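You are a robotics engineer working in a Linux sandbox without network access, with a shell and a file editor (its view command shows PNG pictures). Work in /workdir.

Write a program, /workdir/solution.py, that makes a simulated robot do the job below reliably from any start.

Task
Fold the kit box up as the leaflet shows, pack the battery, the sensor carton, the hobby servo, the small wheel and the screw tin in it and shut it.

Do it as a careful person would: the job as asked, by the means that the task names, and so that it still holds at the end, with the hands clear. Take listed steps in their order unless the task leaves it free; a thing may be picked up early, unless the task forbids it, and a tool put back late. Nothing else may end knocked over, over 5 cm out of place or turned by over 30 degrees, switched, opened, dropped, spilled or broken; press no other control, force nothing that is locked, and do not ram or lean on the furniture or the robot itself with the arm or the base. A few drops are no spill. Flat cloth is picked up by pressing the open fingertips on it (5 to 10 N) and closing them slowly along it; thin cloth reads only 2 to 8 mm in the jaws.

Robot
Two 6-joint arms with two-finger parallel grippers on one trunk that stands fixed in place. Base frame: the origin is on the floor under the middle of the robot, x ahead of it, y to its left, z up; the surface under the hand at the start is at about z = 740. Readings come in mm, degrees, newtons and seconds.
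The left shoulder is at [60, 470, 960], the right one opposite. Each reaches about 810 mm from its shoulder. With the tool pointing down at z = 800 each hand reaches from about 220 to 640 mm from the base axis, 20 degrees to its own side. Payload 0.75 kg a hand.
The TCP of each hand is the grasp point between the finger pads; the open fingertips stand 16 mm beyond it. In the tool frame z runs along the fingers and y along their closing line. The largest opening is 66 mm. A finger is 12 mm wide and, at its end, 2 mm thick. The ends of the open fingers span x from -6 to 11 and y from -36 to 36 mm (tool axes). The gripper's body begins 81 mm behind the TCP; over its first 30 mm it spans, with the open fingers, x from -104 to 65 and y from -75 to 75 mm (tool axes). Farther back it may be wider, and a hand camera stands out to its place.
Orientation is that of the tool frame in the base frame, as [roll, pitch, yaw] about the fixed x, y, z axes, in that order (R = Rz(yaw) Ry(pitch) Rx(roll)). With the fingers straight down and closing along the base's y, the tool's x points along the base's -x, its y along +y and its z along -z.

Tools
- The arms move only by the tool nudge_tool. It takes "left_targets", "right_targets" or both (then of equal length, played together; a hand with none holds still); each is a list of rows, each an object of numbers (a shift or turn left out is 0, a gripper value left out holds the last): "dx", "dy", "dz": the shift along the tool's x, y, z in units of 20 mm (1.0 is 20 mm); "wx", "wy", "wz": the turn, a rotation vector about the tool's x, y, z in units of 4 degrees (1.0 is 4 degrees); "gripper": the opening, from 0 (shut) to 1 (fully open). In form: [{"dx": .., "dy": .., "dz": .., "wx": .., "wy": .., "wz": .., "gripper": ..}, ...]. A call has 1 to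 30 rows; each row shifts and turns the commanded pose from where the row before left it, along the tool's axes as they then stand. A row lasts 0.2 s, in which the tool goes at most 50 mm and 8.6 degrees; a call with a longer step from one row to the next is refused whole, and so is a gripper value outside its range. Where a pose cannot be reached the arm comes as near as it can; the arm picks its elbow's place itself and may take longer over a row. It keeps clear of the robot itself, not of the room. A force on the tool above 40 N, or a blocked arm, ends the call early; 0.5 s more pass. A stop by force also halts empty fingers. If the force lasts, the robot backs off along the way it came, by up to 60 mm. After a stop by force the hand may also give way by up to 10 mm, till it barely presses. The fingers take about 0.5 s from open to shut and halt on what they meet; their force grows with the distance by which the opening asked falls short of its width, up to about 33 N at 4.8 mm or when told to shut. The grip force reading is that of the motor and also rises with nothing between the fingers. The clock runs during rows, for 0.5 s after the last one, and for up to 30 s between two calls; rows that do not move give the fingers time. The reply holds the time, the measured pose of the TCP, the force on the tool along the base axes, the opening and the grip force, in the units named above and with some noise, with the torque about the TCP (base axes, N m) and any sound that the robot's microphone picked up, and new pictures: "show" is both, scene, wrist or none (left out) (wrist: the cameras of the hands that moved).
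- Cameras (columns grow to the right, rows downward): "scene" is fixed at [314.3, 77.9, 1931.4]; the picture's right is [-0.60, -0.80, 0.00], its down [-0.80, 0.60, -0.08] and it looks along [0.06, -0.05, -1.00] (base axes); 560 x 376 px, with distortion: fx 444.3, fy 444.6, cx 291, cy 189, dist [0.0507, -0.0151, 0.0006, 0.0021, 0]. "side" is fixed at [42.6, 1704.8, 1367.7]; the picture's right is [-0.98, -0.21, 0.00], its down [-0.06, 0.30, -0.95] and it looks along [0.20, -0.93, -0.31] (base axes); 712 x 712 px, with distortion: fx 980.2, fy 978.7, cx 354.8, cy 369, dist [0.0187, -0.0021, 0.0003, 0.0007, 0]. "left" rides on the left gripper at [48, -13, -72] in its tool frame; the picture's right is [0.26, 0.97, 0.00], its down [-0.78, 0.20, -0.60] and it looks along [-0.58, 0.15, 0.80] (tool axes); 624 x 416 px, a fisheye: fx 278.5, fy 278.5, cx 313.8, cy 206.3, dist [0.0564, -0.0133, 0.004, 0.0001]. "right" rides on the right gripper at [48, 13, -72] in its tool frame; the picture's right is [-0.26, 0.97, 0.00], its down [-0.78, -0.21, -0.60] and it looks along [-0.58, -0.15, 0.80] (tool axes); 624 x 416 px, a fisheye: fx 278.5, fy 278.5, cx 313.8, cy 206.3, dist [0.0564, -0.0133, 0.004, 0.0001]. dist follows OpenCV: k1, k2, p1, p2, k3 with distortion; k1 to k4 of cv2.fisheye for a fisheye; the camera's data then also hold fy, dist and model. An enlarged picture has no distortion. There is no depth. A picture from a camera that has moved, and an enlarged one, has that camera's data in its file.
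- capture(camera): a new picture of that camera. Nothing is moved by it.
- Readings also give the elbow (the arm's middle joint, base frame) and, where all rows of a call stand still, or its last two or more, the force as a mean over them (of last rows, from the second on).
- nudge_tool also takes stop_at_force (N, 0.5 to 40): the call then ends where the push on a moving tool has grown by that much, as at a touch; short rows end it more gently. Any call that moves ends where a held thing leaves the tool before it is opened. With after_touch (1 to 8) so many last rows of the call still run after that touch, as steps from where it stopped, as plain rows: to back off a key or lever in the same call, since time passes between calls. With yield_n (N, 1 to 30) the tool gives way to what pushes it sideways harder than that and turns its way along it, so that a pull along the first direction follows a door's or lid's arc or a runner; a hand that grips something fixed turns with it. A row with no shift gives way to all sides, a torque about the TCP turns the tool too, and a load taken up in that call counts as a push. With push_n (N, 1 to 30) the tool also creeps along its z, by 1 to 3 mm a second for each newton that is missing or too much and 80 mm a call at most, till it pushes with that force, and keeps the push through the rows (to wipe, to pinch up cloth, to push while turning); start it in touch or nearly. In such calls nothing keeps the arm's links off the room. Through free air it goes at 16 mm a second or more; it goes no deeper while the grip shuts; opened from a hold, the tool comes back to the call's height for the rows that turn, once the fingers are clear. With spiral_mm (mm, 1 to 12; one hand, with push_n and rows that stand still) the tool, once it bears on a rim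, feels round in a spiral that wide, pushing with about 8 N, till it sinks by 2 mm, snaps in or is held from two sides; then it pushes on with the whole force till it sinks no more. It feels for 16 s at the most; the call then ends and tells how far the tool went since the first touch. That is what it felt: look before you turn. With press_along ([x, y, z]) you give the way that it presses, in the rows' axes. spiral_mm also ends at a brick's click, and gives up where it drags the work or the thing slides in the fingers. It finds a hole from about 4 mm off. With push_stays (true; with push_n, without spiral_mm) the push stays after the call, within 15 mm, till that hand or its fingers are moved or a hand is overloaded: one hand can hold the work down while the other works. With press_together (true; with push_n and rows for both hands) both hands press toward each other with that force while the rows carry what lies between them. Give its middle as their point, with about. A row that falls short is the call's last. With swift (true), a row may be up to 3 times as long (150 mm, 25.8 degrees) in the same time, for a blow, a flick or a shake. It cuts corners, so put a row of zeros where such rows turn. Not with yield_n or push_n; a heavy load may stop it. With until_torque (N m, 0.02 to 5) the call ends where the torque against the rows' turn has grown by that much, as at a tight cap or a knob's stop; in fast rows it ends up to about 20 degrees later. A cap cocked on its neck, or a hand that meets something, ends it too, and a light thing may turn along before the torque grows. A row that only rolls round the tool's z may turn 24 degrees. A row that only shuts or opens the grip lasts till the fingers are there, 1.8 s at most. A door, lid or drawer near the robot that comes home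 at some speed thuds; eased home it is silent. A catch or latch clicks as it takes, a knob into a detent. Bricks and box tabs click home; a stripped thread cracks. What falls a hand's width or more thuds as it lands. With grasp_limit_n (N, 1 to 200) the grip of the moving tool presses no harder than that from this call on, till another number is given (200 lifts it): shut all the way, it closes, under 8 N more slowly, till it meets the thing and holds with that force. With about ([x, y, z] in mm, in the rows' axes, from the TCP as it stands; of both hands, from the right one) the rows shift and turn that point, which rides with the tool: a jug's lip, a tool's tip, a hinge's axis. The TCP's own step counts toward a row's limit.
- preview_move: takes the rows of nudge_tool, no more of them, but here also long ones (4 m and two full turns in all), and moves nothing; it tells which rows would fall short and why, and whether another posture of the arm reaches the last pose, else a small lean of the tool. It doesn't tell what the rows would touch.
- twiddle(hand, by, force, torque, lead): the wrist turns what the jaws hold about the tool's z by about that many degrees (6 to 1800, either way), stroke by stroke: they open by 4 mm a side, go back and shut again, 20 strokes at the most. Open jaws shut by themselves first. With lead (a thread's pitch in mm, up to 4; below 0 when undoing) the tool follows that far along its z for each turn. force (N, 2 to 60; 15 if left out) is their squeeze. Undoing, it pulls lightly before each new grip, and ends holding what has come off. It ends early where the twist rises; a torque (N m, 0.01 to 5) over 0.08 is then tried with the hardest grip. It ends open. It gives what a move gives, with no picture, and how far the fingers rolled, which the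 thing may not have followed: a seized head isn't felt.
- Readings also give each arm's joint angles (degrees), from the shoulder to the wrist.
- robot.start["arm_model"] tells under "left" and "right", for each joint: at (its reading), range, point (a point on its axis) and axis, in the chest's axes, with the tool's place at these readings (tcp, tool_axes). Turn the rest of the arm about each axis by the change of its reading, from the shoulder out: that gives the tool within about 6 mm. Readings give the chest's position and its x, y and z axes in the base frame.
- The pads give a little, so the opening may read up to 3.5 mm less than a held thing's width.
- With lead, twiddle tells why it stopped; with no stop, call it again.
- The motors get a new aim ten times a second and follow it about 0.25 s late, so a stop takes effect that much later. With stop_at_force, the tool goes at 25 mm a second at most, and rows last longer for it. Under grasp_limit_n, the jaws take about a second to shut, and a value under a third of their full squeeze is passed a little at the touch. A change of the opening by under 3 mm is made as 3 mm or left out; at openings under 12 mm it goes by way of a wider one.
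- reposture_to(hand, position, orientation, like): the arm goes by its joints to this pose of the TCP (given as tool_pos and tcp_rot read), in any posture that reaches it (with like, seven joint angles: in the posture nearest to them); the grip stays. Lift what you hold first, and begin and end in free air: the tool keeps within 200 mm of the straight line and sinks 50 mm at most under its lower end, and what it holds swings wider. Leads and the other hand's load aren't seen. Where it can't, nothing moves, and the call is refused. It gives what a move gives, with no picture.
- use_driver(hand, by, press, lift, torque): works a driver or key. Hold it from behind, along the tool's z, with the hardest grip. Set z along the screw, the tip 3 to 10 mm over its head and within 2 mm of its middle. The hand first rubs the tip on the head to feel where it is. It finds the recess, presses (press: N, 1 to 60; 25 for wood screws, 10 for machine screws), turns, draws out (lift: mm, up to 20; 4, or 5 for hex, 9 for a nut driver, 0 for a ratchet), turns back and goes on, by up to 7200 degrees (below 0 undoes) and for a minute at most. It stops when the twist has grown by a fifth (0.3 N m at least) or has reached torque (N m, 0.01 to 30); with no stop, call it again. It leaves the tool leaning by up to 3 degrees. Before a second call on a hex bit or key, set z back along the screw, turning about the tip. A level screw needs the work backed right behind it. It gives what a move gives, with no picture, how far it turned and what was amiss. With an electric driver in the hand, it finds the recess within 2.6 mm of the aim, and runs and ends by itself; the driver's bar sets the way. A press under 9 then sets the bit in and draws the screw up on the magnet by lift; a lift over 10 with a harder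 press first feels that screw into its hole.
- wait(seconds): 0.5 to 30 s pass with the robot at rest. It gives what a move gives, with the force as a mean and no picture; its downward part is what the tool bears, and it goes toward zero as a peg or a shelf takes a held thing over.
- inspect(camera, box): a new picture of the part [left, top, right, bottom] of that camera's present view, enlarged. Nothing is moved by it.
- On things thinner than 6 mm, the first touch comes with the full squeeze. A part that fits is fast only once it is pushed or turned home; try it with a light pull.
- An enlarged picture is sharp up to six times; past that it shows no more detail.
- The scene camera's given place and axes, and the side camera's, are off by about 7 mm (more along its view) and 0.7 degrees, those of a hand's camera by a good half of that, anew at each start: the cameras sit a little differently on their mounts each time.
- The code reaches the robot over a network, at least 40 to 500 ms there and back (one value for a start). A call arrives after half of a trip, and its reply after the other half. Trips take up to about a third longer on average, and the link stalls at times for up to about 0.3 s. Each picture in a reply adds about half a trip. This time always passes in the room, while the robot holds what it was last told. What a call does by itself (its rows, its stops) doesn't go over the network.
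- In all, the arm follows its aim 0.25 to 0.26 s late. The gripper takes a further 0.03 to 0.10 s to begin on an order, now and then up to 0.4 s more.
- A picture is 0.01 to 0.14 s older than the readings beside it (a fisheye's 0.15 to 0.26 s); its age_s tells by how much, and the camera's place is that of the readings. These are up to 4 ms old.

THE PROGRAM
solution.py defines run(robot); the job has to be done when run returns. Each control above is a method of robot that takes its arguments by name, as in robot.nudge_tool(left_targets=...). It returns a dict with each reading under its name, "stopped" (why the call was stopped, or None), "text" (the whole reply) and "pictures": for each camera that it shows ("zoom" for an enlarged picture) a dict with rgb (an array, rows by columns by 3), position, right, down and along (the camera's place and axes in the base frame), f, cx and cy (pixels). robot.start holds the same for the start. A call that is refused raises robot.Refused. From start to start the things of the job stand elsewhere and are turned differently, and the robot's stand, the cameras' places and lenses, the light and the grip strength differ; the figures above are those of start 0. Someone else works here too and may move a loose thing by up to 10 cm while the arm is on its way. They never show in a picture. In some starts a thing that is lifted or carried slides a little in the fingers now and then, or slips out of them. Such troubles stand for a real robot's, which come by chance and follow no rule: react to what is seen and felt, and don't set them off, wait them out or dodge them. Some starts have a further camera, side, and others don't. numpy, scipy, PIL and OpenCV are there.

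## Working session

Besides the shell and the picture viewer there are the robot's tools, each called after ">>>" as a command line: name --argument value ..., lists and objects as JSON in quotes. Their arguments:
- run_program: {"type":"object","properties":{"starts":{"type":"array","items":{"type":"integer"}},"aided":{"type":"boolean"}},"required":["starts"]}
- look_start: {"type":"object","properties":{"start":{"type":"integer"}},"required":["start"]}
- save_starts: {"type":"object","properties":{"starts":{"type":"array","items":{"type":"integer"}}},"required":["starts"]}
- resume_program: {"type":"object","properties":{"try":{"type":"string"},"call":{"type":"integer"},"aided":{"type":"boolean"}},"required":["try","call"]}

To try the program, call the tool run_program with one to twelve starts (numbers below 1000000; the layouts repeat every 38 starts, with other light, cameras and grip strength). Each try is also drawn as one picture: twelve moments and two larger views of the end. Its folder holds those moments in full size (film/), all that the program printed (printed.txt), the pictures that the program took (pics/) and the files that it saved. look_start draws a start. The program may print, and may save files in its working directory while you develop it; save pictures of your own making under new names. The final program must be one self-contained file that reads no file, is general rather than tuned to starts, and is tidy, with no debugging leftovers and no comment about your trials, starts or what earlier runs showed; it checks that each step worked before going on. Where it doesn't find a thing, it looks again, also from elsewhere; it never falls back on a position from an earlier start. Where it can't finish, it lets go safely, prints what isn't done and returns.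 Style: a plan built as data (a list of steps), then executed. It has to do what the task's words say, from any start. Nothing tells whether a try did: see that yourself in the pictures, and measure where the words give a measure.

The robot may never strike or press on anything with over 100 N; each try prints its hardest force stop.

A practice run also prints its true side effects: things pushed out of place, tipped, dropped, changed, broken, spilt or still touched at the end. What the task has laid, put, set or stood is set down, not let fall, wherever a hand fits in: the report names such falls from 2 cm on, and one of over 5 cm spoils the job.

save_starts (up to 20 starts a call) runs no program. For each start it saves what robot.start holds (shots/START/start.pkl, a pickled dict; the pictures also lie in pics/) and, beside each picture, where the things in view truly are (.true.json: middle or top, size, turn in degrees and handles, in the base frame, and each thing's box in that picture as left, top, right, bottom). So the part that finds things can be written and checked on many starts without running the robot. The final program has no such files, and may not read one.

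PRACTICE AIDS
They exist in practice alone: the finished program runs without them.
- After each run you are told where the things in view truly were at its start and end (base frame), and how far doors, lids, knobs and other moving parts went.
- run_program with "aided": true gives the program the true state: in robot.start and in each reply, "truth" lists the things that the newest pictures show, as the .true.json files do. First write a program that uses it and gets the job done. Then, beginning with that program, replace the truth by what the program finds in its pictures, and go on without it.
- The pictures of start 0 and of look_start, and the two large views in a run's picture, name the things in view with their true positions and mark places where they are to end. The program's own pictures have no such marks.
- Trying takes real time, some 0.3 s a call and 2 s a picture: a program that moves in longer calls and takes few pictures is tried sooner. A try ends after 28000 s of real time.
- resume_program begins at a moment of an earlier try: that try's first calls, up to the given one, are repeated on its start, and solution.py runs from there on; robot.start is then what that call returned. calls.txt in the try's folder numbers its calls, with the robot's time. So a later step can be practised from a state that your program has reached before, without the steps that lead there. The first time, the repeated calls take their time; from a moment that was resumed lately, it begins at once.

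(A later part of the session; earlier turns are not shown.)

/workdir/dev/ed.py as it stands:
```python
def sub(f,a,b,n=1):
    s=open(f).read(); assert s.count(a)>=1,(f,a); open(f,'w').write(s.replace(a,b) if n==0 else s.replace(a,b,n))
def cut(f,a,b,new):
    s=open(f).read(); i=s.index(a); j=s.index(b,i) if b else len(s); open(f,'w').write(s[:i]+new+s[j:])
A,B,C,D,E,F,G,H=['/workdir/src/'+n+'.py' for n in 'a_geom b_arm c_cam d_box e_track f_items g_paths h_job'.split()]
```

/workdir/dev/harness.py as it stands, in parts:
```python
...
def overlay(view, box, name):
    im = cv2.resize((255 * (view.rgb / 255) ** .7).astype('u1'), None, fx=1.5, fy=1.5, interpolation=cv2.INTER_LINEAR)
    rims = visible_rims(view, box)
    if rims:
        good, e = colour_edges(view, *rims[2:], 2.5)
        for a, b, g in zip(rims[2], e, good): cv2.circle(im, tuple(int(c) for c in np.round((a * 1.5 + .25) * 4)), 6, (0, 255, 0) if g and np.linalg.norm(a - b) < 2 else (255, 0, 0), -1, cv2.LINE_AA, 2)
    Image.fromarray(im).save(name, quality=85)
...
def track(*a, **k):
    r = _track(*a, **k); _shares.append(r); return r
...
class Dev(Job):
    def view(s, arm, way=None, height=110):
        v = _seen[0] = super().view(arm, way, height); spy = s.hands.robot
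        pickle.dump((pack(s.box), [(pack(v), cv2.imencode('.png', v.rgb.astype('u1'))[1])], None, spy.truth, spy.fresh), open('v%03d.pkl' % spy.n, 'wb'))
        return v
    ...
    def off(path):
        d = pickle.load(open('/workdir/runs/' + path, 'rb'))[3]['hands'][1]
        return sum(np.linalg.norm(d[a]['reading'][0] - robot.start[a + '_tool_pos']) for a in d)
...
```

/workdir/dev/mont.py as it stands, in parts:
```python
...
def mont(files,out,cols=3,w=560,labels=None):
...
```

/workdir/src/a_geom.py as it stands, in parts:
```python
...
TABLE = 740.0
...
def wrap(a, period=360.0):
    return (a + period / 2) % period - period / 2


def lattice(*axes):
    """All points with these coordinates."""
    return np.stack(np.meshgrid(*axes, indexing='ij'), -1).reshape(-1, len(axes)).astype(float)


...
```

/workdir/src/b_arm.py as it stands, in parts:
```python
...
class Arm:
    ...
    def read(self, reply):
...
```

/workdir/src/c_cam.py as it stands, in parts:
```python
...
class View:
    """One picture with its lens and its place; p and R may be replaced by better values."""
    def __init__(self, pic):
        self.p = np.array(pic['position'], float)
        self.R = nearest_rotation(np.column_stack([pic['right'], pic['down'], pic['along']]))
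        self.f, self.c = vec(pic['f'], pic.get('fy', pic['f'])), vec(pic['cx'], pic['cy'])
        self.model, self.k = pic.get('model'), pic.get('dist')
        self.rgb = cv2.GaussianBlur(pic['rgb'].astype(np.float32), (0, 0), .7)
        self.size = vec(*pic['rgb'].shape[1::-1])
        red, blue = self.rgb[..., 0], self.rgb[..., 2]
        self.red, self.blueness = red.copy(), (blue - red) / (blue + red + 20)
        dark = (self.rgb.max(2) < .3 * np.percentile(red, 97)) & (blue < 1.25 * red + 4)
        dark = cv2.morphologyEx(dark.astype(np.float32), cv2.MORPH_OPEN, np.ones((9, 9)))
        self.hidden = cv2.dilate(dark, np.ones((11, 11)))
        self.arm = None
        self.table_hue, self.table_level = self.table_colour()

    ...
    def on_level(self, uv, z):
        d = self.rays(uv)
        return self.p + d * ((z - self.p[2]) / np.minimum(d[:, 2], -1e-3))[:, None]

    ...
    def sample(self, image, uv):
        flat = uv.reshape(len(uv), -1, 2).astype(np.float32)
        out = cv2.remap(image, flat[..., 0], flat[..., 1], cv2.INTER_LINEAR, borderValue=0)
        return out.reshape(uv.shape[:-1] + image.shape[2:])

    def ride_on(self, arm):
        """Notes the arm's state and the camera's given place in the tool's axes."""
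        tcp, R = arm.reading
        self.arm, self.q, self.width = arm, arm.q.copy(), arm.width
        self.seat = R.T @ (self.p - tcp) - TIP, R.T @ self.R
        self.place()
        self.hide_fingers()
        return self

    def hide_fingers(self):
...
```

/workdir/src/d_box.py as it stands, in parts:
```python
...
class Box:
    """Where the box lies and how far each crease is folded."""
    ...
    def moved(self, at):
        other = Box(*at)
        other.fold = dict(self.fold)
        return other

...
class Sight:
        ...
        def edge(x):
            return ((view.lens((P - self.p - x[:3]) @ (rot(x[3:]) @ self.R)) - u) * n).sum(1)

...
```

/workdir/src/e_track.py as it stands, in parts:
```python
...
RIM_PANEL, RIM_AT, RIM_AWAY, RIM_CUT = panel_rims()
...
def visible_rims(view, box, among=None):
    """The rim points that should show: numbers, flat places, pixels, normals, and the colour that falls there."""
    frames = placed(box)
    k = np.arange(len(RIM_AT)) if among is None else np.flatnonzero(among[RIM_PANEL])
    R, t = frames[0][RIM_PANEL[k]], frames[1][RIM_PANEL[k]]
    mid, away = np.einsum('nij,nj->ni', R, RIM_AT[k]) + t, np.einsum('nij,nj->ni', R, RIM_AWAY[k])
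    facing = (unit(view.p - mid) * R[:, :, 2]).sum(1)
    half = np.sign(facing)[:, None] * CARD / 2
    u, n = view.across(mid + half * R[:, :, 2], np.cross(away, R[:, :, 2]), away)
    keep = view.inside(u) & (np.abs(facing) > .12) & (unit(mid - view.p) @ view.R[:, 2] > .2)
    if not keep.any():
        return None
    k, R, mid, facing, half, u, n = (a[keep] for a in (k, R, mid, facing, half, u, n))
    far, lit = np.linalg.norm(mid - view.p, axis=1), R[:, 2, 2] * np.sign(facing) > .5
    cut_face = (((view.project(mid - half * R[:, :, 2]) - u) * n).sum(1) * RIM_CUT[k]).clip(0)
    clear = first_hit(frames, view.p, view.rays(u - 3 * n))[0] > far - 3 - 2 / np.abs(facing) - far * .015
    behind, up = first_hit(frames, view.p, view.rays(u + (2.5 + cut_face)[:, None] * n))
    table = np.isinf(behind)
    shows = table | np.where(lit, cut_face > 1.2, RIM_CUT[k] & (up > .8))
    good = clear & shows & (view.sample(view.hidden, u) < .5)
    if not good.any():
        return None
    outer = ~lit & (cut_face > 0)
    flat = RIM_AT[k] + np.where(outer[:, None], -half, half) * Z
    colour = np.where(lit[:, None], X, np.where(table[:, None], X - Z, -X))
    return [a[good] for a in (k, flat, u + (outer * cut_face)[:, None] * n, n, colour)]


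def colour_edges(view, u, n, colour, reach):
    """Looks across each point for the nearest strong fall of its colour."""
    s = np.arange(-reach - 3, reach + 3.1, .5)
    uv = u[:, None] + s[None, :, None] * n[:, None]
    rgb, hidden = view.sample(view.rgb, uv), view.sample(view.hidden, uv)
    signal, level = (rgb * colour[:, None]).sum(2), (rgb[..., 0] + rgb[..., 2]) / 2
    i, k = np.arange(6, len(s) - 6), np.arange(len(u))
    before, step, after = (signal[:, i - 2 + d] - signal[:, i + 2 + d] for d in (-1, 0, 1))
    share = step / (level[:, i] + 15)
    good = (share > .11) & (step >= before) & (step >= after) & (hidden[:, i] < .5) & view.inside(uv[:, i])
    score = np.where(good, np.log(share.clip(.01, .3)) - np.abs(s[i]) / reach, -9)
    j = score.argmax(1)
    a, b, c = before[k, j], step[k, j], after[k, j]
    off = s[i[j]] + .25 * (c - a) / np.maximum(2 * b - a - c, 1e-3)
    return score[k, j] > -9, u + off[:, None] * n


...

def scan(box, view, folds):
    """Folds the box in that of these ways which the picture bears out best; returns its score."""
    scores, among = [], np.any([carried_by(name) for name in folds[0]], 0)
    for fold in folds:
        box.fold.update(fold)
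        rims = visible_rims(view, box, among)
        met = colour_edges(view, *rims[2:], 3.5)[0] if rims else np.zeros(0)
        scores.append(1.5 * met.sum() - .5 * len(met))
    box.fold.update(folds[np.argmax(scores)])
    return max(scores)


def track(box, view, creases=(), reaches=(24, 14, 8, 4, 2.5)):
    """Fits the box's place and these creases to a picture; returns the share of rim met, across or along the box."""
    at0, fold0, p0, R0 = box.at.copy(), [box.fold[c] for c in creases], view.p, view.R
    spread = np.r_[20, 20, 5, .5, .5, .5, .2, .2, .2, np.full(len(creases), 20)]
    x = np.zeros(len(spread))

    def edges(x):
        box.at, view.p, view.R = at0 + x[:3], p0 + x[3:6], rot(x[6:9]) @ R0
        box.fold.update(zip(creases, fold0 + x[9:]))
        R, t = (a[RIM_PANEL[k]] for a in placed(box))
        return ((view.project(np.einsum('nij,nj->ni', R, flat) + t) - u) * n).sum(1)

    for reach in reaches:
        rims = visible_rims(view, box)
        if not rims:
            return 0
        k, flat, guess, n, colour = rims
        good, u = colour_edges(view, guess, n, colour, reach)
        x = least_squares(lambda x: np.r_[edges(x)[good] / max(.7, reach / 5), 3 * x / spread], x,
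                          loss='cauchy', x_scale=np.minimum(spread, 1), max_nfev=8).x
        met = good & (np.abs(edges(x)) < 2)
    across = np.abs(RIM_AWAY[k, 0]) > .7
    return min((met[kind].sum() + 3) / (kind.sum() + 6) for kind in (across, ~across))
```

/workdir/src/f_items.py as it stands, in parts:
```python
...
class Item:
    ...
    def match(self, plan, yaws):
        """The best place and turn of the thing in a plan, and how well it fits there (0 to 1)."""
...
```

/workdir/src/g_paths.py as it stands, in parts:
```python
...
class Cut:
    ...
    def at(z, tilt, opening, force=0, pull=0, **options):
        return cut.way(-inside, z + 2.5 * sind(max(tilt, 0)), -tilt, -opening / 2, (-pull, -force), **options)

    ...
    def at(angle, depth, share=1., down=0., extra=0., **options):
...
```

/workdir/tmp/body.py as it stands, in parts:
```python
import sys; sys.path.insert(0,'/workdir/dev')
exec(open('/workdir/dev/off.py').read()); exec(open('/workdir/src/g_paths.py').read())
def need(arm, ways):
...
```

View /workdir/tmp/a.png

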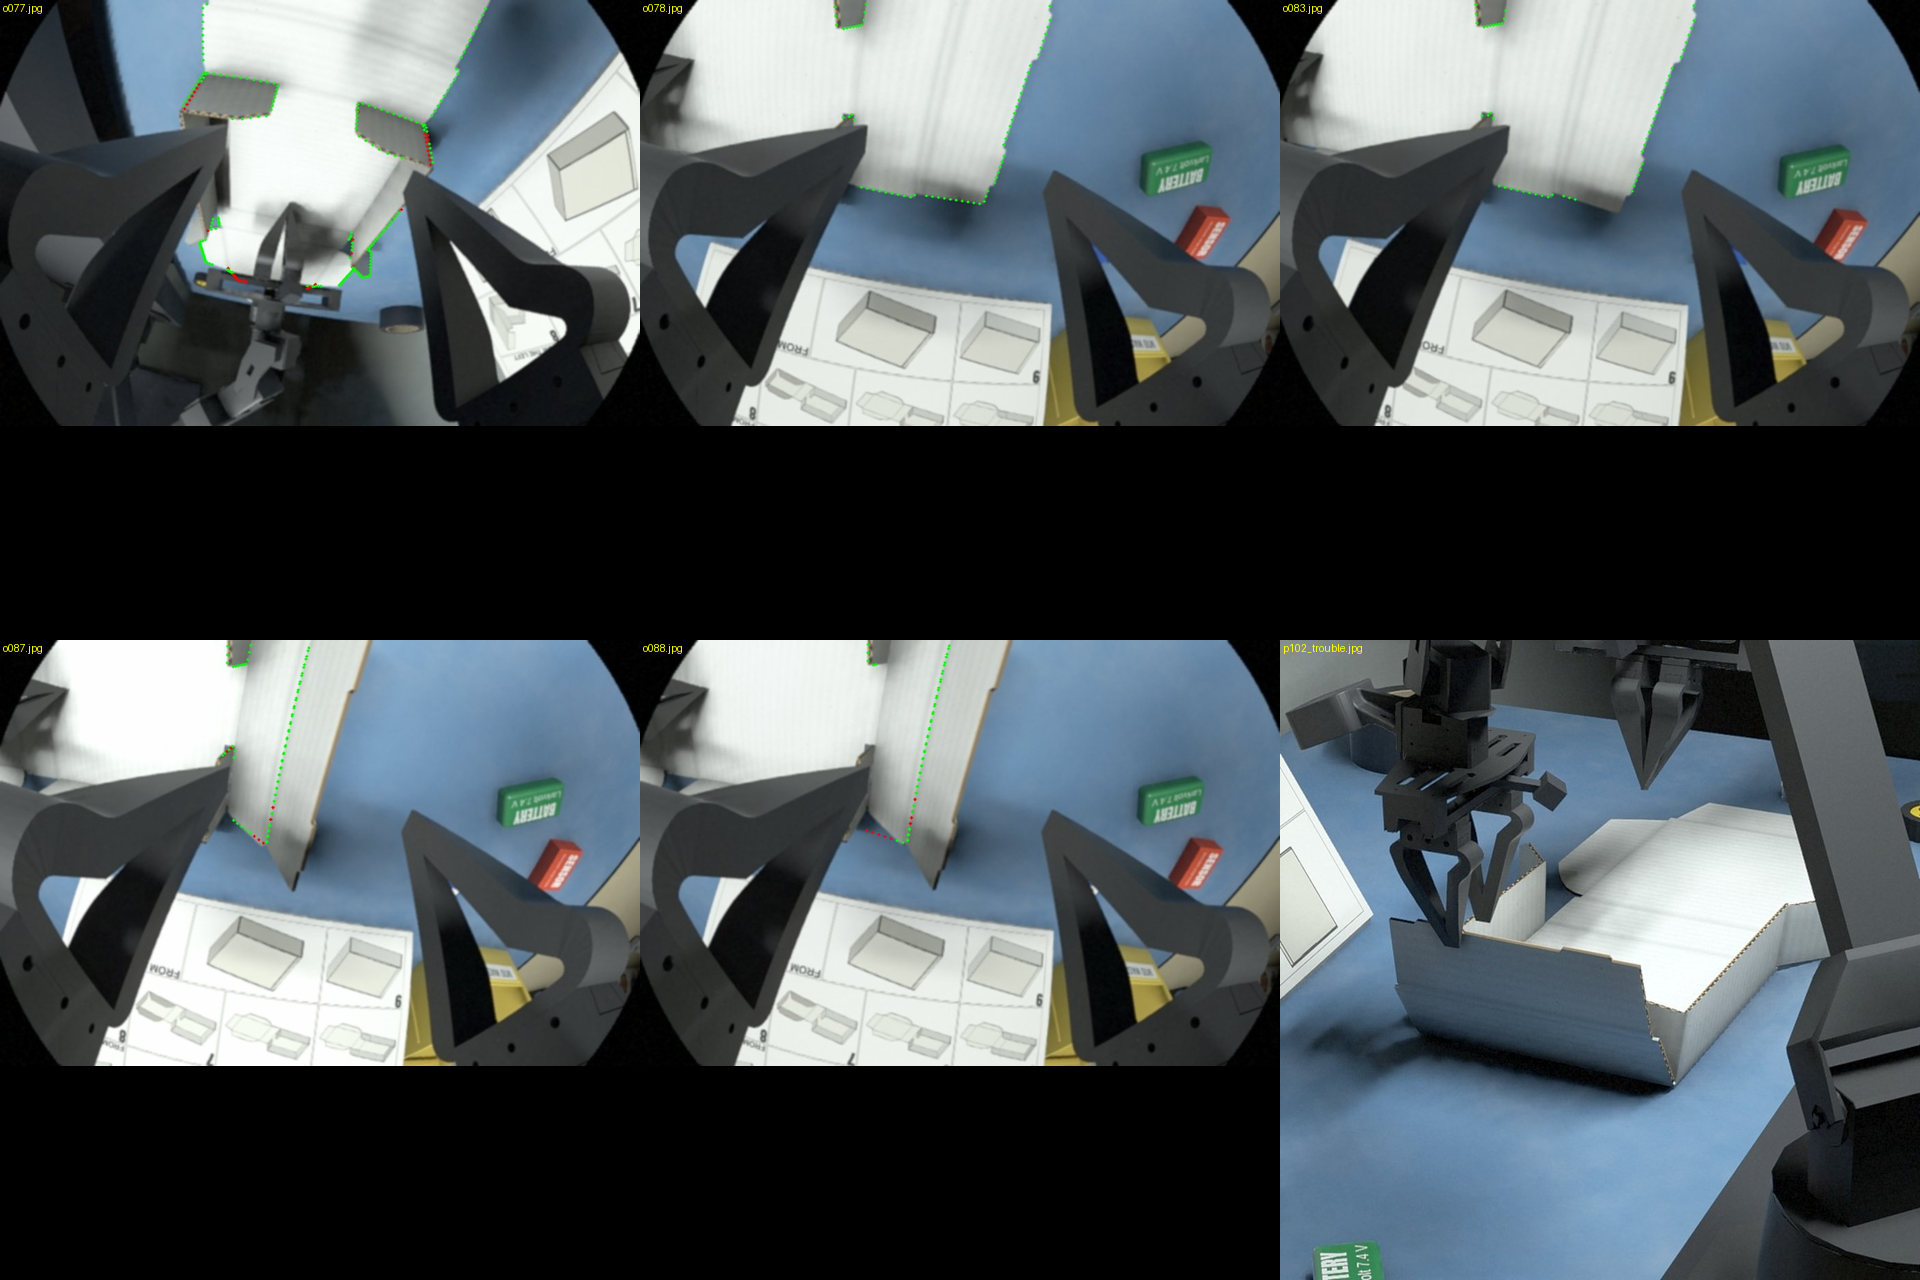

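```bash
cd /workdir
cat > dev/regress.py <<'E'
import sys; sys.path.insert(0,'/workdir/dev')
SRC=sys.argv[1]
import pickle, glob, json, os, time, re, numpy as np, cv2
for f in sorted(glob.glob(SRC+'/[a-f]_*.py')): exec(open(f).read())
np.set_printoptions(precision=1, suppress=True, linewidth=200)
from multiprocessing import Pool
def name(c):
    if c[0] in 'RL': return ({'s':'side','fe':'front ear','be':'back ear','w':'wing'}[c[1:]], 1 if c[0]=='R' else -1)
    return c
class A: mount=np.zeros(6)
def load(f,edge):
    b, views, _, T, fresh = pickle.load(open(f,'rb'))
    box=Box(0,0,0); box.__dict__.update(b[1]); d,rgb=views[0]; d=d[1]; rgb=cv2.imdecode(rgb,1)
    pic=dict(position=d['p'],right=d['R'][:,0],down=d['R'][:,1],along=d['R'][:,2],f=d['f'][0],fy=d['f'][1],cx=d['c'][0],cy=d['c'][1],model=d['model'],dist=d['k'],rgb=rgb)
    v=View(pic); v.rgb=rgb.astype(np.float32); v.red=v.rgb[...,0].copy(); v.arm=A; v.seat=d['seat']; v.width=d['width']
    if hasattr(v,'note_edge'): v.note_edge(edge)
    v.hide_fingers()
    return box,v,T
def look(box0,view,creases,folds):
    eye,tried=(view.p,view.R),[]
    for shift in ((0,0),(22,0),(-22,0),(0,22),(0,-22)):
        box,score=box0.moved(box0.at+(*shift,0)),0
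        view.p,view.R=eye
        share=track(box,view,creases)
        if folds:
            score=scan(box,view,folds); share=track(box,view,creases,(6,4,2.5))
        tried.append((share,score,box))
        if share>.65: break
    return max(tried,key=lambda t:t[0])+(len(tried),)
EDGE={3:275,8:275,16:275,19:275,22:275,26:275,29:285,35:275,27:340}
def one(job):
    run,n,cs,true,scanned=job
    box,v,T=load(f'{run}/v{n:03d}.pkl',EDGE.get(int(run.split('start')[1])%38,220))
    creases=[name(c) for c in cs]; folds=None
    if scanned:
        c=creases[0]
        if c=='front': folds=[{'front':a,'top':.2*b+b*b/800,'inner':.8*b-b*b/800} for a in range(20,92,5) for b in range(10,181,10)]
        elif c=='inner': folds=[{c:a} for a in np.arange(0,50,4.)]
        elif c=='back' and len(cs)==1: folds=[{'back':a*2/3,'lid':a/3} for a in np.arange(0,40,1.5)]
        elif c=='back': folds=[{'back':a,'lid':b} for a in range(10,91,5) for b in range(0,91,3)]
        elif 'ear' in c[0]: folds=[{c:a} for a in np.arange(-72,116,5.)]
        else: folds=[{c:a} for a in np.arange(0,125,4.)]
    share,score,b,k=look(box,v,creases,folds)
    t=T['kit box']; err=np.r_[b.at[:2]-t['centre'][:2],wrap(b.at[2]-t['yaw'])]
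    return (run.split('/')[-1],n,share,k,score,scanned,[(c,b.fold[name(c)],x) for c,x in zip(cs,true)],err)
if __name__=='__main__':
    jobs=[]
    for run in sorted(sum([glob.glob('/workdir/runs/'+p) for p in sys.argv[3:]],[])):
        if not os.path.exists(run+'/out.txt'): continue
        for l in open(run+'/out.txt'):
            m=re.match(r'(\d+)  look . .*share \S+ (s-?\d+)?(.*?)\|',l)
            if m and os.path.exists(f'{run}/v{int(m[1]):03d}.pkl'):
                cs=re.findall(r'(\w+)=-?\d+\((\S+?)\)',m[3])
                jobs.append((run,int(m[1]),[c for c,_ in cs],[x for _,x in cs],bool(m[2])))
    t=time.time()
    with Pool(2) as p: R=p.map(one,jobs,4)
    pickle.dump(R,open(sys.argv[2],'wb'))
    print(len(R),'looks',time.time()-t,'s; mean share %.3f'%np.mean([r[2] for r in R]),'share<.65:',sum(r[2]<.65 for r in R))
    for run,n,share,k,score,sc,cs,err in R:
        bad=[c for c in cs if c[2]!='?' and abs(c[1]-float(c[2]))>7]
        if bad or share<.56 or sc and score<8 or np.abs(err[:2]).max()>10: print(run,n,'%.2f/%d s%.0f'%(share,k,score),' '.join('%s=%.0f(%s)'%c for c in cs),err)
E
rm -rf tmp/old; cp -r src tmp/old; OMP_NUM_THREADS=1 timeout 570 python3 dev/regress.py tmp/old tmp/r_old.pkl '071_*' '069_start20'
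```

```text
338 looks 81.50787901878357 s; mean share 0.813 share<.65: 23
069_start20 136 0.78/1 s1 Rw=108(97) [-1.3 -4.  -0.2]
071_start16 65 0.77/1 s4 Lfe=-45(?) Ls=86(94) [-1.9 -1.  -0.9]
071_start16 66 0.90/1 s5 Lfe=-44(?) Ls=86(94) [-3.  -1.4 -0.6]
071_start16 73 0.87/1 s3 Lfe=-45(-40) Ls=84(?) [-3.3 -1.6 -0.6]
071_start16 74 0.89/1 s6 Lfe=-1(-40) Ls=77(?) [-3.6 -1.6 -0.6]
071_start16 80 0.91/1 s2 Lfe=-51(-40) Ls=74(?) [-3.5 -1.  -0.5]
071_start16 81 0.93/1 s4 Lfe=-40(-40) Ls=93(?) [-2.9 -2.  -0.5]
071_start16 87 0.90/1 s3 Lfe=-50(-40) Ls=75(?) [-3.5 -1.3 -0.6]
071_start16 88 0.89/1 s6 Lfe=-1(-40) Ls=69(?) [-3.8 -1.6 -0.5]
071_start18 115 0.80/1 s4 Rw=95(96) [-5.6  2.8  1. ]
071_start18 127 0.69/1 s31 Lw=56(56) [-21.2   1.9   2.7]
071_start18 283 0.53/5 s121 back=87(88) lid=89(?) [-4.1  4.6 -0.1]
071_start25 87 0.63/5 s50 front=41(45) inner=92(17) [4.5 2.3 0. ]
071_start25 88 0.70/1 s48 front=41(45) inner=122(17) [4.7 1.8 0.2]
071_start25 108 0.41/5 s0  [5.3 1.5 0.2]
071_start25 113 0.41/5 s0  [5.  1.  0.4]
071_start25 118 0.41/5 s0  [5.1 1.4 0.2]
071_start27 46 0.78/1 s6 Rs=96(94) Rfe=-40(-40) Rbe=-35(-40) [-0.4 -1.2 -0.6]
071_start27 66 0.73/1 s0 Rfe=-62(?) Rs=96(94) [ 1.  -2.3 -0.5]
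071_start27 67 0.71/1 s2 Rfe=96(?) Rs=94(94) [ 0.1 -1.8 -0.6]
071_start27 74 0.88/1 s0 Rfe=-57(-40) Rs=96(?) [ 0.2 -2.4 -0.4]
071_start27 75 0.85/1 s3 Rfe=96(-40) Rs=95(?) [-1.1 -1.8 -0.5]
071_start27 81 0.76/1 s2 Rfe=96(-40) Rs=95(?) [ 0.2 -2.9 -0.5]
071_start27 82 0.85/1 s3 Rfe=96(-40) Rs=95(?) [-1.7 -1.7 -0.6]
071_start27 88 0.75/1 s2 Rfe=96(-40) Rs=95(?) [ 0.2 -2.5 -0.4]
071_start27 89 0.86/1 s3 Rfe=96(-40) Rs=94(?) [-1.1 -1.4 -0.5]
071_start29 58 0.74/1 s2 Rfe=96(?) Rs=95(94) [5.7 2.3 0.2]
071_start29 59 0.80/1 s4 Rfe=96(?) Rs=95(94) [4.8 2.7 0.1]
071_start29 72 0.88/1 s4 Rfe=-1(-41) Rs=71(?) [ 4.8  2.2 -0.3]
071_start29 73 0.92/1 s6 Rfe=-2(-41) Rs=95(?) [ 4.9  2.5 -0.2]
071_start29 79 0.88/1 s8 Rfe=-0(-41) Rs=79(?) [ 5.   2.2 -0.1]
071_start29 80 0.92/1 s6 Rfe=-2(-41) Rs=94(?) [ 5.3  2.5 -0.2]
071_start29 86 0.89/1 s9 Rfe=-0(-41) Rs=73(?) [ 5.1  2.1 -0.1]
071_start29 87 0.91/1 s5 Rfe=-2(-41) Rs=95(?) [ 2.9  2.5 -0.7]
071_start3 54 0.81/1 s6 Rfe=-1(?) Rs=74(94) [-0.7 -0.4  0.7]
071_start3 55 0.81/1 s4 Rfe=-4(?) Rs=94(94) [-0.9 -0.1  0.7]
071_start3 68 0.90/1 s5 Rfe=-0(-40) Rs=91(?) [-1.7  0.   0.2]
071_start3 69 0.90/1 s6 Rfe=-2(-40) Rs=93(?) [-2.7 -0.4  0.1]
071_start3 75 0.90/1 s5 Rfe=0(-40) Rs=91(?) [-2.1  0.2  0.2]
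071_start3 76 0.91/1 s4 Rfe=-2(-40) Rs=94(?) [-2.1 -0.5  0.1]
071_start3 82 0.89/1 s5 Rfe=-0(-40) Rs=92(?) [-1.9 -0.3  0.2]
071_start3 83 0.94/1 s5 Rfe=-41(-40) Rs=94(?) [-2.4 -0.4  0. ]
071_start36 141 0.78/1 s4 Lw=96(99) [ 1.1 -1.7 -0.8]
071_start36 142 0.77/1 s56 Lw=107(99) [-0.9 -2.1 -0.5]
071_start36 201 0.52/5 s0  [ 2.1 -1.2 -0.5]
071_start36 237 0.54/5 s0  [ 1.9 -3.1 -0.9]
```

```bash
cd /workdir && python3 - <<'E'
exec(open('/workdir/dev/ed.py').read())
sub(C,"""        self.arm = None
        self.table_hue""","""        self.void = np.zeros_like(self.hidden)
        self.arm = None
        self.table_hue""")
sub(C,"""    def ride_on(self, arm):
        \"\"\"Notes the arm's state and the camera's given place in the tool's axes.\"\"\"""","""    def ride_on(self, arm, edge=-np.inf):
        \"\"\"Notes the arm's state and the camera's given place in the tool's axes; edge: the x of the table's edge.\"\"\"""")
sub(C,"""        self.hide_fingers()
        return self
""","""        self.note_edge(edge)
        self.hide_fingers()
        return self

    def note_edge(self, edge):
        \"\"\"Beyond the table's edge, what is dark lies behind the card and hides nothing.\"\"\"
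        columns, rows = (np.arange(3.5, n, 8) for n in self.size)
        beyond = self.on_level(lattice(columns, rows), TABLE)[:, 0] < edge
        self.void = cv2.resize(np.float32(beyond).reshape(len(columns), -1).T, self.hidden.shape[::-1])
        self.hidden *= self.void < .1
""")
sub(E,"""    \"\"\"The rim points that should show: numbers, flat places, pixels, normals, and the colour that falls there.\"\"\"""","""    \"\"\"The rim points that should show: numbers, flat places, pixels, normals, the colour that falls there, and
    whether the table lies behind them.\"\"\"""")
sub(E,"""    colour = np.where(lit[:, None], X, np.where(table[:, None], X - Z, -X))
    return [a[good] for a in (k, flat, u + (outer * cut_face)[:, None] * n, n, colour)]""","""    void = table & (view.sample(view.void, u) > .5)
    colour = np.select([lit[:, None], void[:, None], table[:, None]], [X, Y, X - Z], -X)
    blue = np.where(table & ~void, np.where(outer, 0, cut_face) + 3.5, 0)
    return [a[good] for a in (k, flat, u + (outer * cut_face)[:, None] * n, n, colour, blue)]""")
sub(E,"def colour_edges(view, u, n, colour, reach):","def colour_edges(view, u, n, colour, blue, reach):")
sub(E,"""    score = np.where(good,""","""    outside = view.sample(view.blueness, uv[:, i] + (blue[:, None] * n)[:, None])
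    good &= (blue == 0)[:, None] | (outside > .2 * (view.table_hue[1] - view.table_hue[0]))
    score = np.where(good,""")
sub(E,"""        k, flat, guess, n, colour = rims
        good, u = colour_edges(view, guess, n, colour, reach)""","""        k, flat, _, n, *_ = rims
        good, u = colour_edges(view, *rims[2:], reach)""")
E
OMP_NUM_THREADS=1 timeout 570 python3 dev/regress.py src tmp/r1.pkl '071_*' '069_start20'
```

```text
338 looks 93.12648606300354 s; mean share 0.767 share<.65: 40
069_start20 136 0.75/1 s1 Rw=108(97) [-1.3 -4.  -0.2]
071_start16 47 0.71/5 s55 Rs=4(0) [ -3.3 -26.    0.7]
071_start16 80 0.80/1 s5 Lfe=-50(-40) Ls=75(?) [-3.4 -1.  -0.5]
071_start16 88 0.80/1 s7 Lfe=-4(-40) Ls=50(?) [-3.5 -1.6 -0.5]
071_start18 115 0.80/1 s4 Rw=95(96) [-5.6  2.8  1. ]
071_start18 137 0.50/5 s31 flap=24(17) [-3.6  2.4 -0.3]
071_start18 283 0.44/5 s97 back=91(88) lid=83(?) [-4.   5.2  0.2]
071_start25 108 0.35/5 s0  [5.4 1.8 0.2]
071_start25 113 0.38/5 s0  [5.  1.1 0.4]
071_start25 118 0.38/5 s0  [4.9 0.9 0.3]
071_start27 24 0.89/1 s0  [-27.7   0.9   4.5]
071_start3 69 0.83/1 s10 Rfe=-0(-40) Rs=66(?) [-2.6 -0.4  0. ]
071_start36 97 0.54/5 s0  [ 1.3 -2.3 -0.5]
071_start36 141 0.76/1 s4 Lw=96(99) [ 1.2 -1.7 -0.8]
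071_start36 142 0.76/1 s56 Lw=107(99) [-0.9 -2.1 -0.5]
071_start36 173 0.51/5 s0  [ 2.2 -3.9 -0.6]
071_start36 201 0.51/5 s0  [ 2.1 -1.2 -0.6]
071_start36 237 0.52/5 s0  [ 1.9 -3.2 -0.9]
```

```bash
cd /workdir && cat > dev/rshow.py <<'E'
import sys
args=sys.argv[1:]; sys.argv=['x','/workdir/src']
src=open('/workdir/dev/regress.py').read().split("if __name__")[0]; exec(src)
from PIL import Image
sys.path.insert(0,'/workdir/dev'); from mont import mont
_look=look; got=[]
def look(box,v,c,f):
    r=_look(box,v,c,f); got.append((box,v,r[2])); return r
ims=[];labels=[]
for a in args:
    run,n=a.split(':'); run='/workdir/runs/'+run
    for l in open(run+'/out.txt'):
        m=re.match(r'(\d+)  look . .*share \S+ (s-?\d+)?(.*?)\|',l)
        if m and m[1]==n:
            cs=re.findall(r'(\w+)=-?\d+\((\S+?)\)',m[3]); r=one((run,int(n),[c for c,_ in cs],[x for _,x in cs],bool(m[2])))
            b0,view,box=got[-1]; print(r,b0.at,box.at)
            im=cv2.resize((255*(view.rgb/255)**.7).astype('u1'),None,fx=1.5,fy=1.5); rims=visible_rims(view,box)
            good,e=colour_edges(view,*rims[2:5],2.5)[:2] if colour_edges.__code__.co_argcount==5 else colour_edges(view,*rims[2:],2.5)
            for p,q,g in zip(rims[2],e,good): cv2.circle(im,tuple(int(c) for c in np.round((p*1.5+.25)*4)),7,(0,255,0) if g and np.linalg.norm(p-q)<2 else (255,0,0),-1,cv2.LINE_AA,2)
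            ims.append(Image.fromarray(im)); labels.append(a)
mont(ims,'/workdir/tmp/a.png',3 if len(ims)>4 else 2,640 if len(ims)>4 else 800,labels)
E
python3 dev/rshow.py 071_start27:24 071_start16:47 071_start18:127 071_start18:137 071_start18:283 071_start36:201
```

```text
('071_start27', 24, np.float64(0.8888888888888888), 1, 0, False, [], array([-27.7,   0.9,   4.5])) [396.  50. 180.] [396.3  51.9 179.5]
('071_start16', 47, np.float64(0.7058823529411765), 5, np.float64(55.0), True, [('Rs', np.float64(3.535321026650794), '0')], array([ -3.3, -26. ,   0.7])) [392.6 -49.9   1.2] [392.7 -76.    1.7]
('071_start18', 127, np.float64(0.6645161290322581), 1, np.float64(31.0), True, [('Lw', np.float64(56.22518183584063), '56')], array([-8.4,  2.7,  0.5])) [389.1 125.8 181.2] [403.6 114.7 174.5]
('071_start18', 137, np.float64(0.5), 5, np.float64(31.0), True, [('flap', np.float64(24.125661127905566), '17')], array([-3.6,  2.4, -0.3])) [408.2 115.2 173.6] [408.4 112.4 173.7]
('071_start18', 283, np.float64(0.44274809160305345), 5, np.float64(97.0), True, [('back', np.float64(91.16708335620376), '88'), ('lid', np.float64(82.59177485573731), '?')], array([-4. ,  5.2,  0.2])) [399.1   8.  178.1] [391.   11.2 180.2]
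('071_start36', 201, np.float64(0.5102040816326531), 5, 0, False, [], array([ 2.1, -1.2, -0.6])) [390.9  -9.2   1.8] [391.1  -8.2   1.4]
```

View /workdir/tmp/a.png

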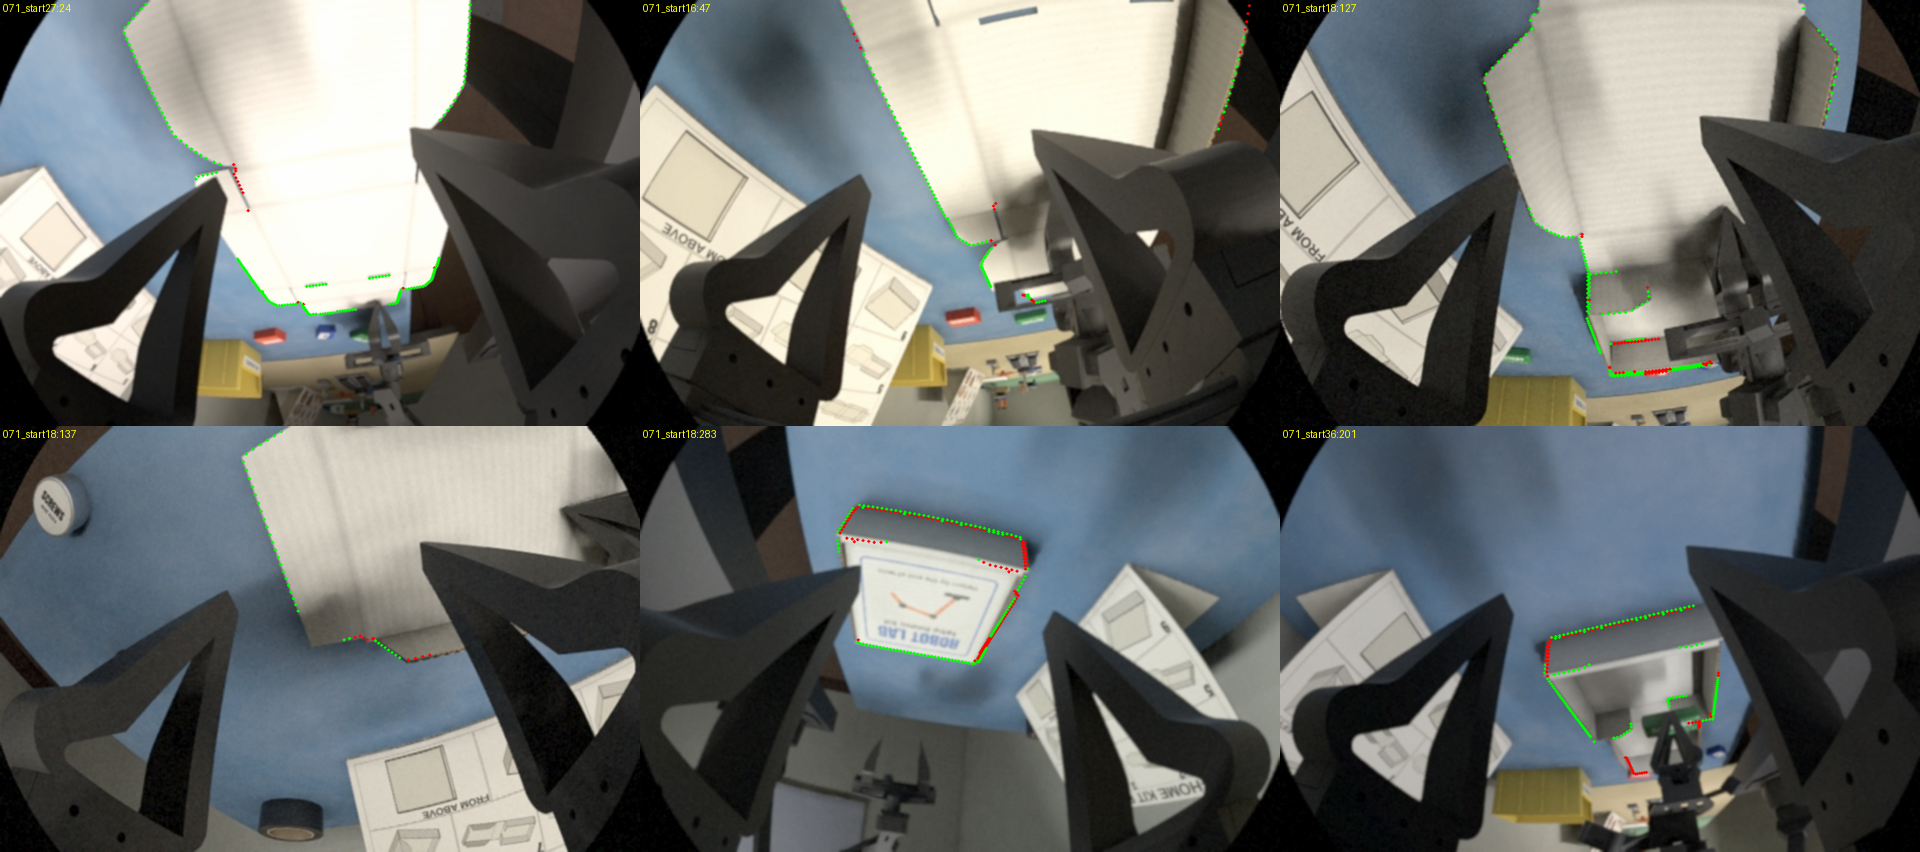

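```bash
cd /workdir && grep -E "^(46|47|51) " runs/071_start16/out.txt | cut -c1-150; python3 - <<'E'
exec(open('/workdir/dev/ed.py').read())
sub(E,"""    \"\"\"The rim points that should show: numbers, flat places, pixels, normals, the colour that falls there, and
    whether the table lies behind them.\"\"\"""","""    \"\"\"The rim points that should show: numbers, flat places, pixels, normals, the colour that falls there, and
    how many pixels farther out the table should show (0 if it should not).\"\"\"""")
sub(E,"def colour_edges(view, u, n, colour, blue, reach):","def colour_edges(view, u, n, colour, reach):")
sub(E,"""    outside = view.sample(view.blueness, uv[:, i] + (blue[:, None] * n)[:, None])
    good &= (blue == 0)[:, None] | (outside > .2 * (view.table_hue[1] - view.table_hue[0]))
""","")
sub(E,"""        k, flat, _, n, *_ = rims
        good, u = colour_edges(view, *rims[2:], reach)""","""        k, flat, guess, n, colour, _ = rims
        good, u = colour_edges(view, guess, n, colour, reach)""")
sub(E,"""def scan(box, view, folds):""","""def rim_score(view, u, n, colour, blue):
    \"\"\"Counts the rim points that a picture shows, less half of those that it does not.\"\"\"
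    met, at = colour_edges(view, u, n, colour, 3.5)
    outside = view.sample(view.blueness, at + blue[:, None] * n)
    met &= (blue == 0) | (outside > .15 * (view.table_hue[1] - view.table_hue[0]))
    return 1.5 * met.sum() - .5 * len(met)


def scan(box, view, folds):""")
sub(E,"""        met = colour_edges(view, *rims[2:], 3.5)[0] if rims else np.zeros(0)
        scores.append(1.5 * met.sum() - .5 * len(met))""","""        scores.append(rim_score(view, *rims[2:]) if rims else 0)""")
sub('/workdir/dev/regress.py',"tried.append((share,score,box))","tried.append((share-.1*any(shift),score,box))")
sub('/workdir/dev/harness.py',"colour_edges(view, *rims[2:], 2.5)","colour_edges(view, *rims[2:5], 2.5)")
sub('/workdir/dev/off.py',"colour_edges(view, *rims[2:], 2.5)","colour_edges(view, *rims[2:5], 2.5)")
E
OMP_NUM_THREADS=1 timeout 570 python3 dev/regress.py src tmp/r1.pkl '071_*' '069_start*' '068*' '06[5-7]*'
```

```text
46  look r [392.6 -49.9   1.2] err [-3.4  0.1  0.2] share 0.93/2 s10 Ls=96(94) Lfe=-46(-40) Lbe=-40(-40) | Ls=94 Lfe=-40 Lbe=-40
46 == 4 fold up the far side t=150
47  look r [393.9 -51.6   1.2] err [-2.1 -1.6  0.2] share 0.81/2 s63 Rs=2(0) | Ls=94 Lbe=-40
51  look r [392.5 -55.    0.7] err [-2.5 -4.  -0.3] share 0.87/2 s70 Rs=18(16) | Rs=16 Ls=94 Lbe=-40
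509 looks 125.32243037223816 s; mean share 0.809 share<.65: 45
068_start0 199 0.55/5 s0  [-1.7 -3.5 -0.5]
068_start0 217 0.54/5 s31 back=100(88) lid=74(?) [ 9.2 11.1 -2.7]
069_start1 80 0.50/5 s0  [-2.6  1.  -0.9]
069_start1 126 0.81/1 s37 flap=9(0) [-4.4 -0.9 -0.8]
069_start1 161 0.63/5 s0  [33.3  3.  -6.5]
069_start1 164 0.54/5 s0  [-4.6  1.4 -1.2]
069_start1 170 0.31/5 s0  [-4.7  3.  -0.7]
069_start1 178 0.50/5 s0  [-8.7  2.3 -0.6]
069_start1 184 0.43/5 s0  [-4.4 -1.2 -0.7]
069_start1 192 0.50/5 s0  [-7.7  2.2 -0.6]
069_start1 198 0.43/5 s0  [-5.3  2.8 -0.7]
069_start1 206 0.52/5 s0  [-8.7  2.3 -0.6]
069_start1 212 0.43/5 s0  [-5.1  2.5 -0.6]
069_start20 136 0.78/1 s1 Rw=108(97) [-1.3 -4.  -0.2]
071_start16 80 0.87/1 s5 Lfe=-49(-40) Ls=75(?) [-3.4 -1.  -0.5]
071_start16 88 0.86/1 s8 Lfe=-1(-40) Ls=69(?) [-3.7 -1.7 -0.5]
071_start18 115 0.80/1 s4 Rw=95(96) [-5.6  2.8  1. ]
071_start18 127 0.69/1 s31 Lw=56(56) [-21.2   1.9   2.7]
071_start18 283 0.51/5 s100 back=88(88) lid=89(?) [-4.   4.7 -0.1]
071_start25 108 0.41/5 s0  [5.3 1.5 0.2]
071_start25 113 0.41/5 s0  [5.  1.  0.4]
071_start25 118 0.41/5 s0  [5.1 1.4 0.2]
071_start27 24 0.93/1 s0  [-27.7   0.8   4.5]
071_start36 141 0.78/1 s4 Lw=96(99) [ 1.1 -1.7 -0.8]
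071_start36 142 0.77/1 s56 Lw=107(99) [-0.9 -2.1 -0.5]
071_start36 201 0.52/5 s0  [ 2.1 -1.2 -0.6]
071_start36 204 0.56/5 s0  [ 1.9 -1.3 -0.5]
071_start36 237 0.54/5 s0  [ 1.9 -3.1 -0.9]
```

```bash
cd /workdir && python3 - <<'E'
exec(open('/workdir/dev/ed.py').read())
sub(E,"""    across = np.abs(RIM_AWAY[k, 0]) > .7
""","""    along_x, along_y = (np.abs(edges(x + np.r_[d, np.zeros(len(x) - 3)]) - edges(x)) for d in box.R.T[:2])
    across = along_x > along_y
""")
sub('/workdir/dev/regress.py',"    creases=[name(c)","""    if os.environ.get('OFF'):
        rng=np.random.default_rng(n); a=rng.uniform(0,6.28); r=float(os.environ['OFF']); box.at=box.at+(r*np.cos(a),r*np.sin(a),rng.normal()*r/8)
    creases=[name(c)""")
sub('/workdir/dev/regress.py',"    for run,n,share,k,score,sc,cs,err in R:","""    if os.environ.get('OFF'):
        ok=np.array([np.abs(r[7][:2]).max()<9 and abs(r[7][2])<2.5 for r in R]); s=np.array([r[2]+.1*(r[3]>1) for r in R])
        print('right',np.histogram(s[ok],np.arange(.2,1.15,.1))[0],'wrong',np.histogram(s[~ok],np.arange(.2,1.15,.1))[0],sum(s<.2))
        R=[r for r,o,x in zip(R,ok,s) if not o and x>.65]
    for run,n,share,k,score,sc,cs,err in R:""")
E
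export OMP_NUM_THREADS=1; python3 dev/regress.py src tmp/r2.pkl '071_start18' 071_start36 '069_start20' '068*' 071_start27; OFF=35 python3 dev/regress.py src tmp/r3.pkl '071_start18' 071_start36 '069_start20'
```

```text
242 looks 76.40835952758789 s; mean share 0.776 share<.65: 34
068_start0 113 0.61/2 s30 Lw=-5(0) [  3.5 -13.9  -0.1]
068_start0 141 0.44/5 s0  [ 1.  -4.9 -0.2]
068_start0 178 0.52/5 s0  [ 1.  -5.2 -0.4]
068_start0 199 0.55/5 s0  [-1.7 -3.5 -0.5]
069_start20 136 0.77/1 s1 Rw=108(97) [-1.3 -4.  -0.2]
069_start20 207 0.53/5 s0  [-0.8 -2.9  0.1]
069_start20 246 0.54/5 s130 back=89(89) lid=86(?) [ 0.3 -5.  -0.9]
071_start18 115 0.70/1 s4 Rw=95(96) [-5.6  2.8  1. ]
071_start18 127 0.64/5 s31 Lw=56(56) [-21.2   1.9   2.7]
071_start18 231 0.53/5 s0  [-3.   4.2 -0.2]
071_start18 283 0.48/5 s100 back=88(88) lid=89(?) [-4.   4.7 -0.1]
071_start27 24 0.93/1 s0  [-27.7   0.8   4.5]
071_start36 97 0.55/5 s0  [ 1.3 -2.2 -0.5]
071_start36 141 0.72/1 s4 Lw=96(99) [ 1.1 -1.7 -0.8]
071_start36 142 0.68/1 s56 Lw=107(99) [-0.9 -2.1 -0.5]
071_start36 173 0.55/5 s0  [ 2.8 -3.7 -0.6]
071_start36 237 0.49/5 s0  [ 1.9 -3.1 -0.9]
183 looks 81.20115971565247 s; mean share 0.722 share<.65: 42
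right [ 0  0  1  2 16 72 47 22  0] wrong [2 2 2 0 8 6 2 0 0] 1
069_start20 111 0.77/1 s0  [16.4 -3.8 -3.6]
069_start20 130 0.76/1 s38 Rw=25(24) [-32.5   5.    4. ]
069_start20 137 0.80/1 s65 Rw=102(97) [ 18.3 -10.3  -3.6]
069_start20 216 0.66/1 s0  [29.7 -1.6  4.6]
069_start20 219 0.64/5 s0  [-10.8  -3.5  -2.4]
069_start20 228 0.82/1 s78 back=0(?) [-16.3  -3.6   2. ]
071_start18 101 0.77/1 s38 Rw=-1(0) [27.9 -8.2 -5. ]
071_start18 131 0.68/1 s35 Lw=102(102) [-26.6   3.6   3.5]
071_start18 184 0.70/1 s0  [28.6  6.1  4.9]
071_start18 202 0.68/1 s0  [-4.6 24.   0.2]
071_start18 222 0.68/1 s0  [-26.8   4.3   3.7]
071_start18 262 0.68/1 s0  [13.7  5.8  2.5]
071_start18 265 0.77/1 s58 back=0(?) [-16.2   2.3   1.8]
071_start36 125 0.75/1 s0  [13.8 -4.   1.8]
```

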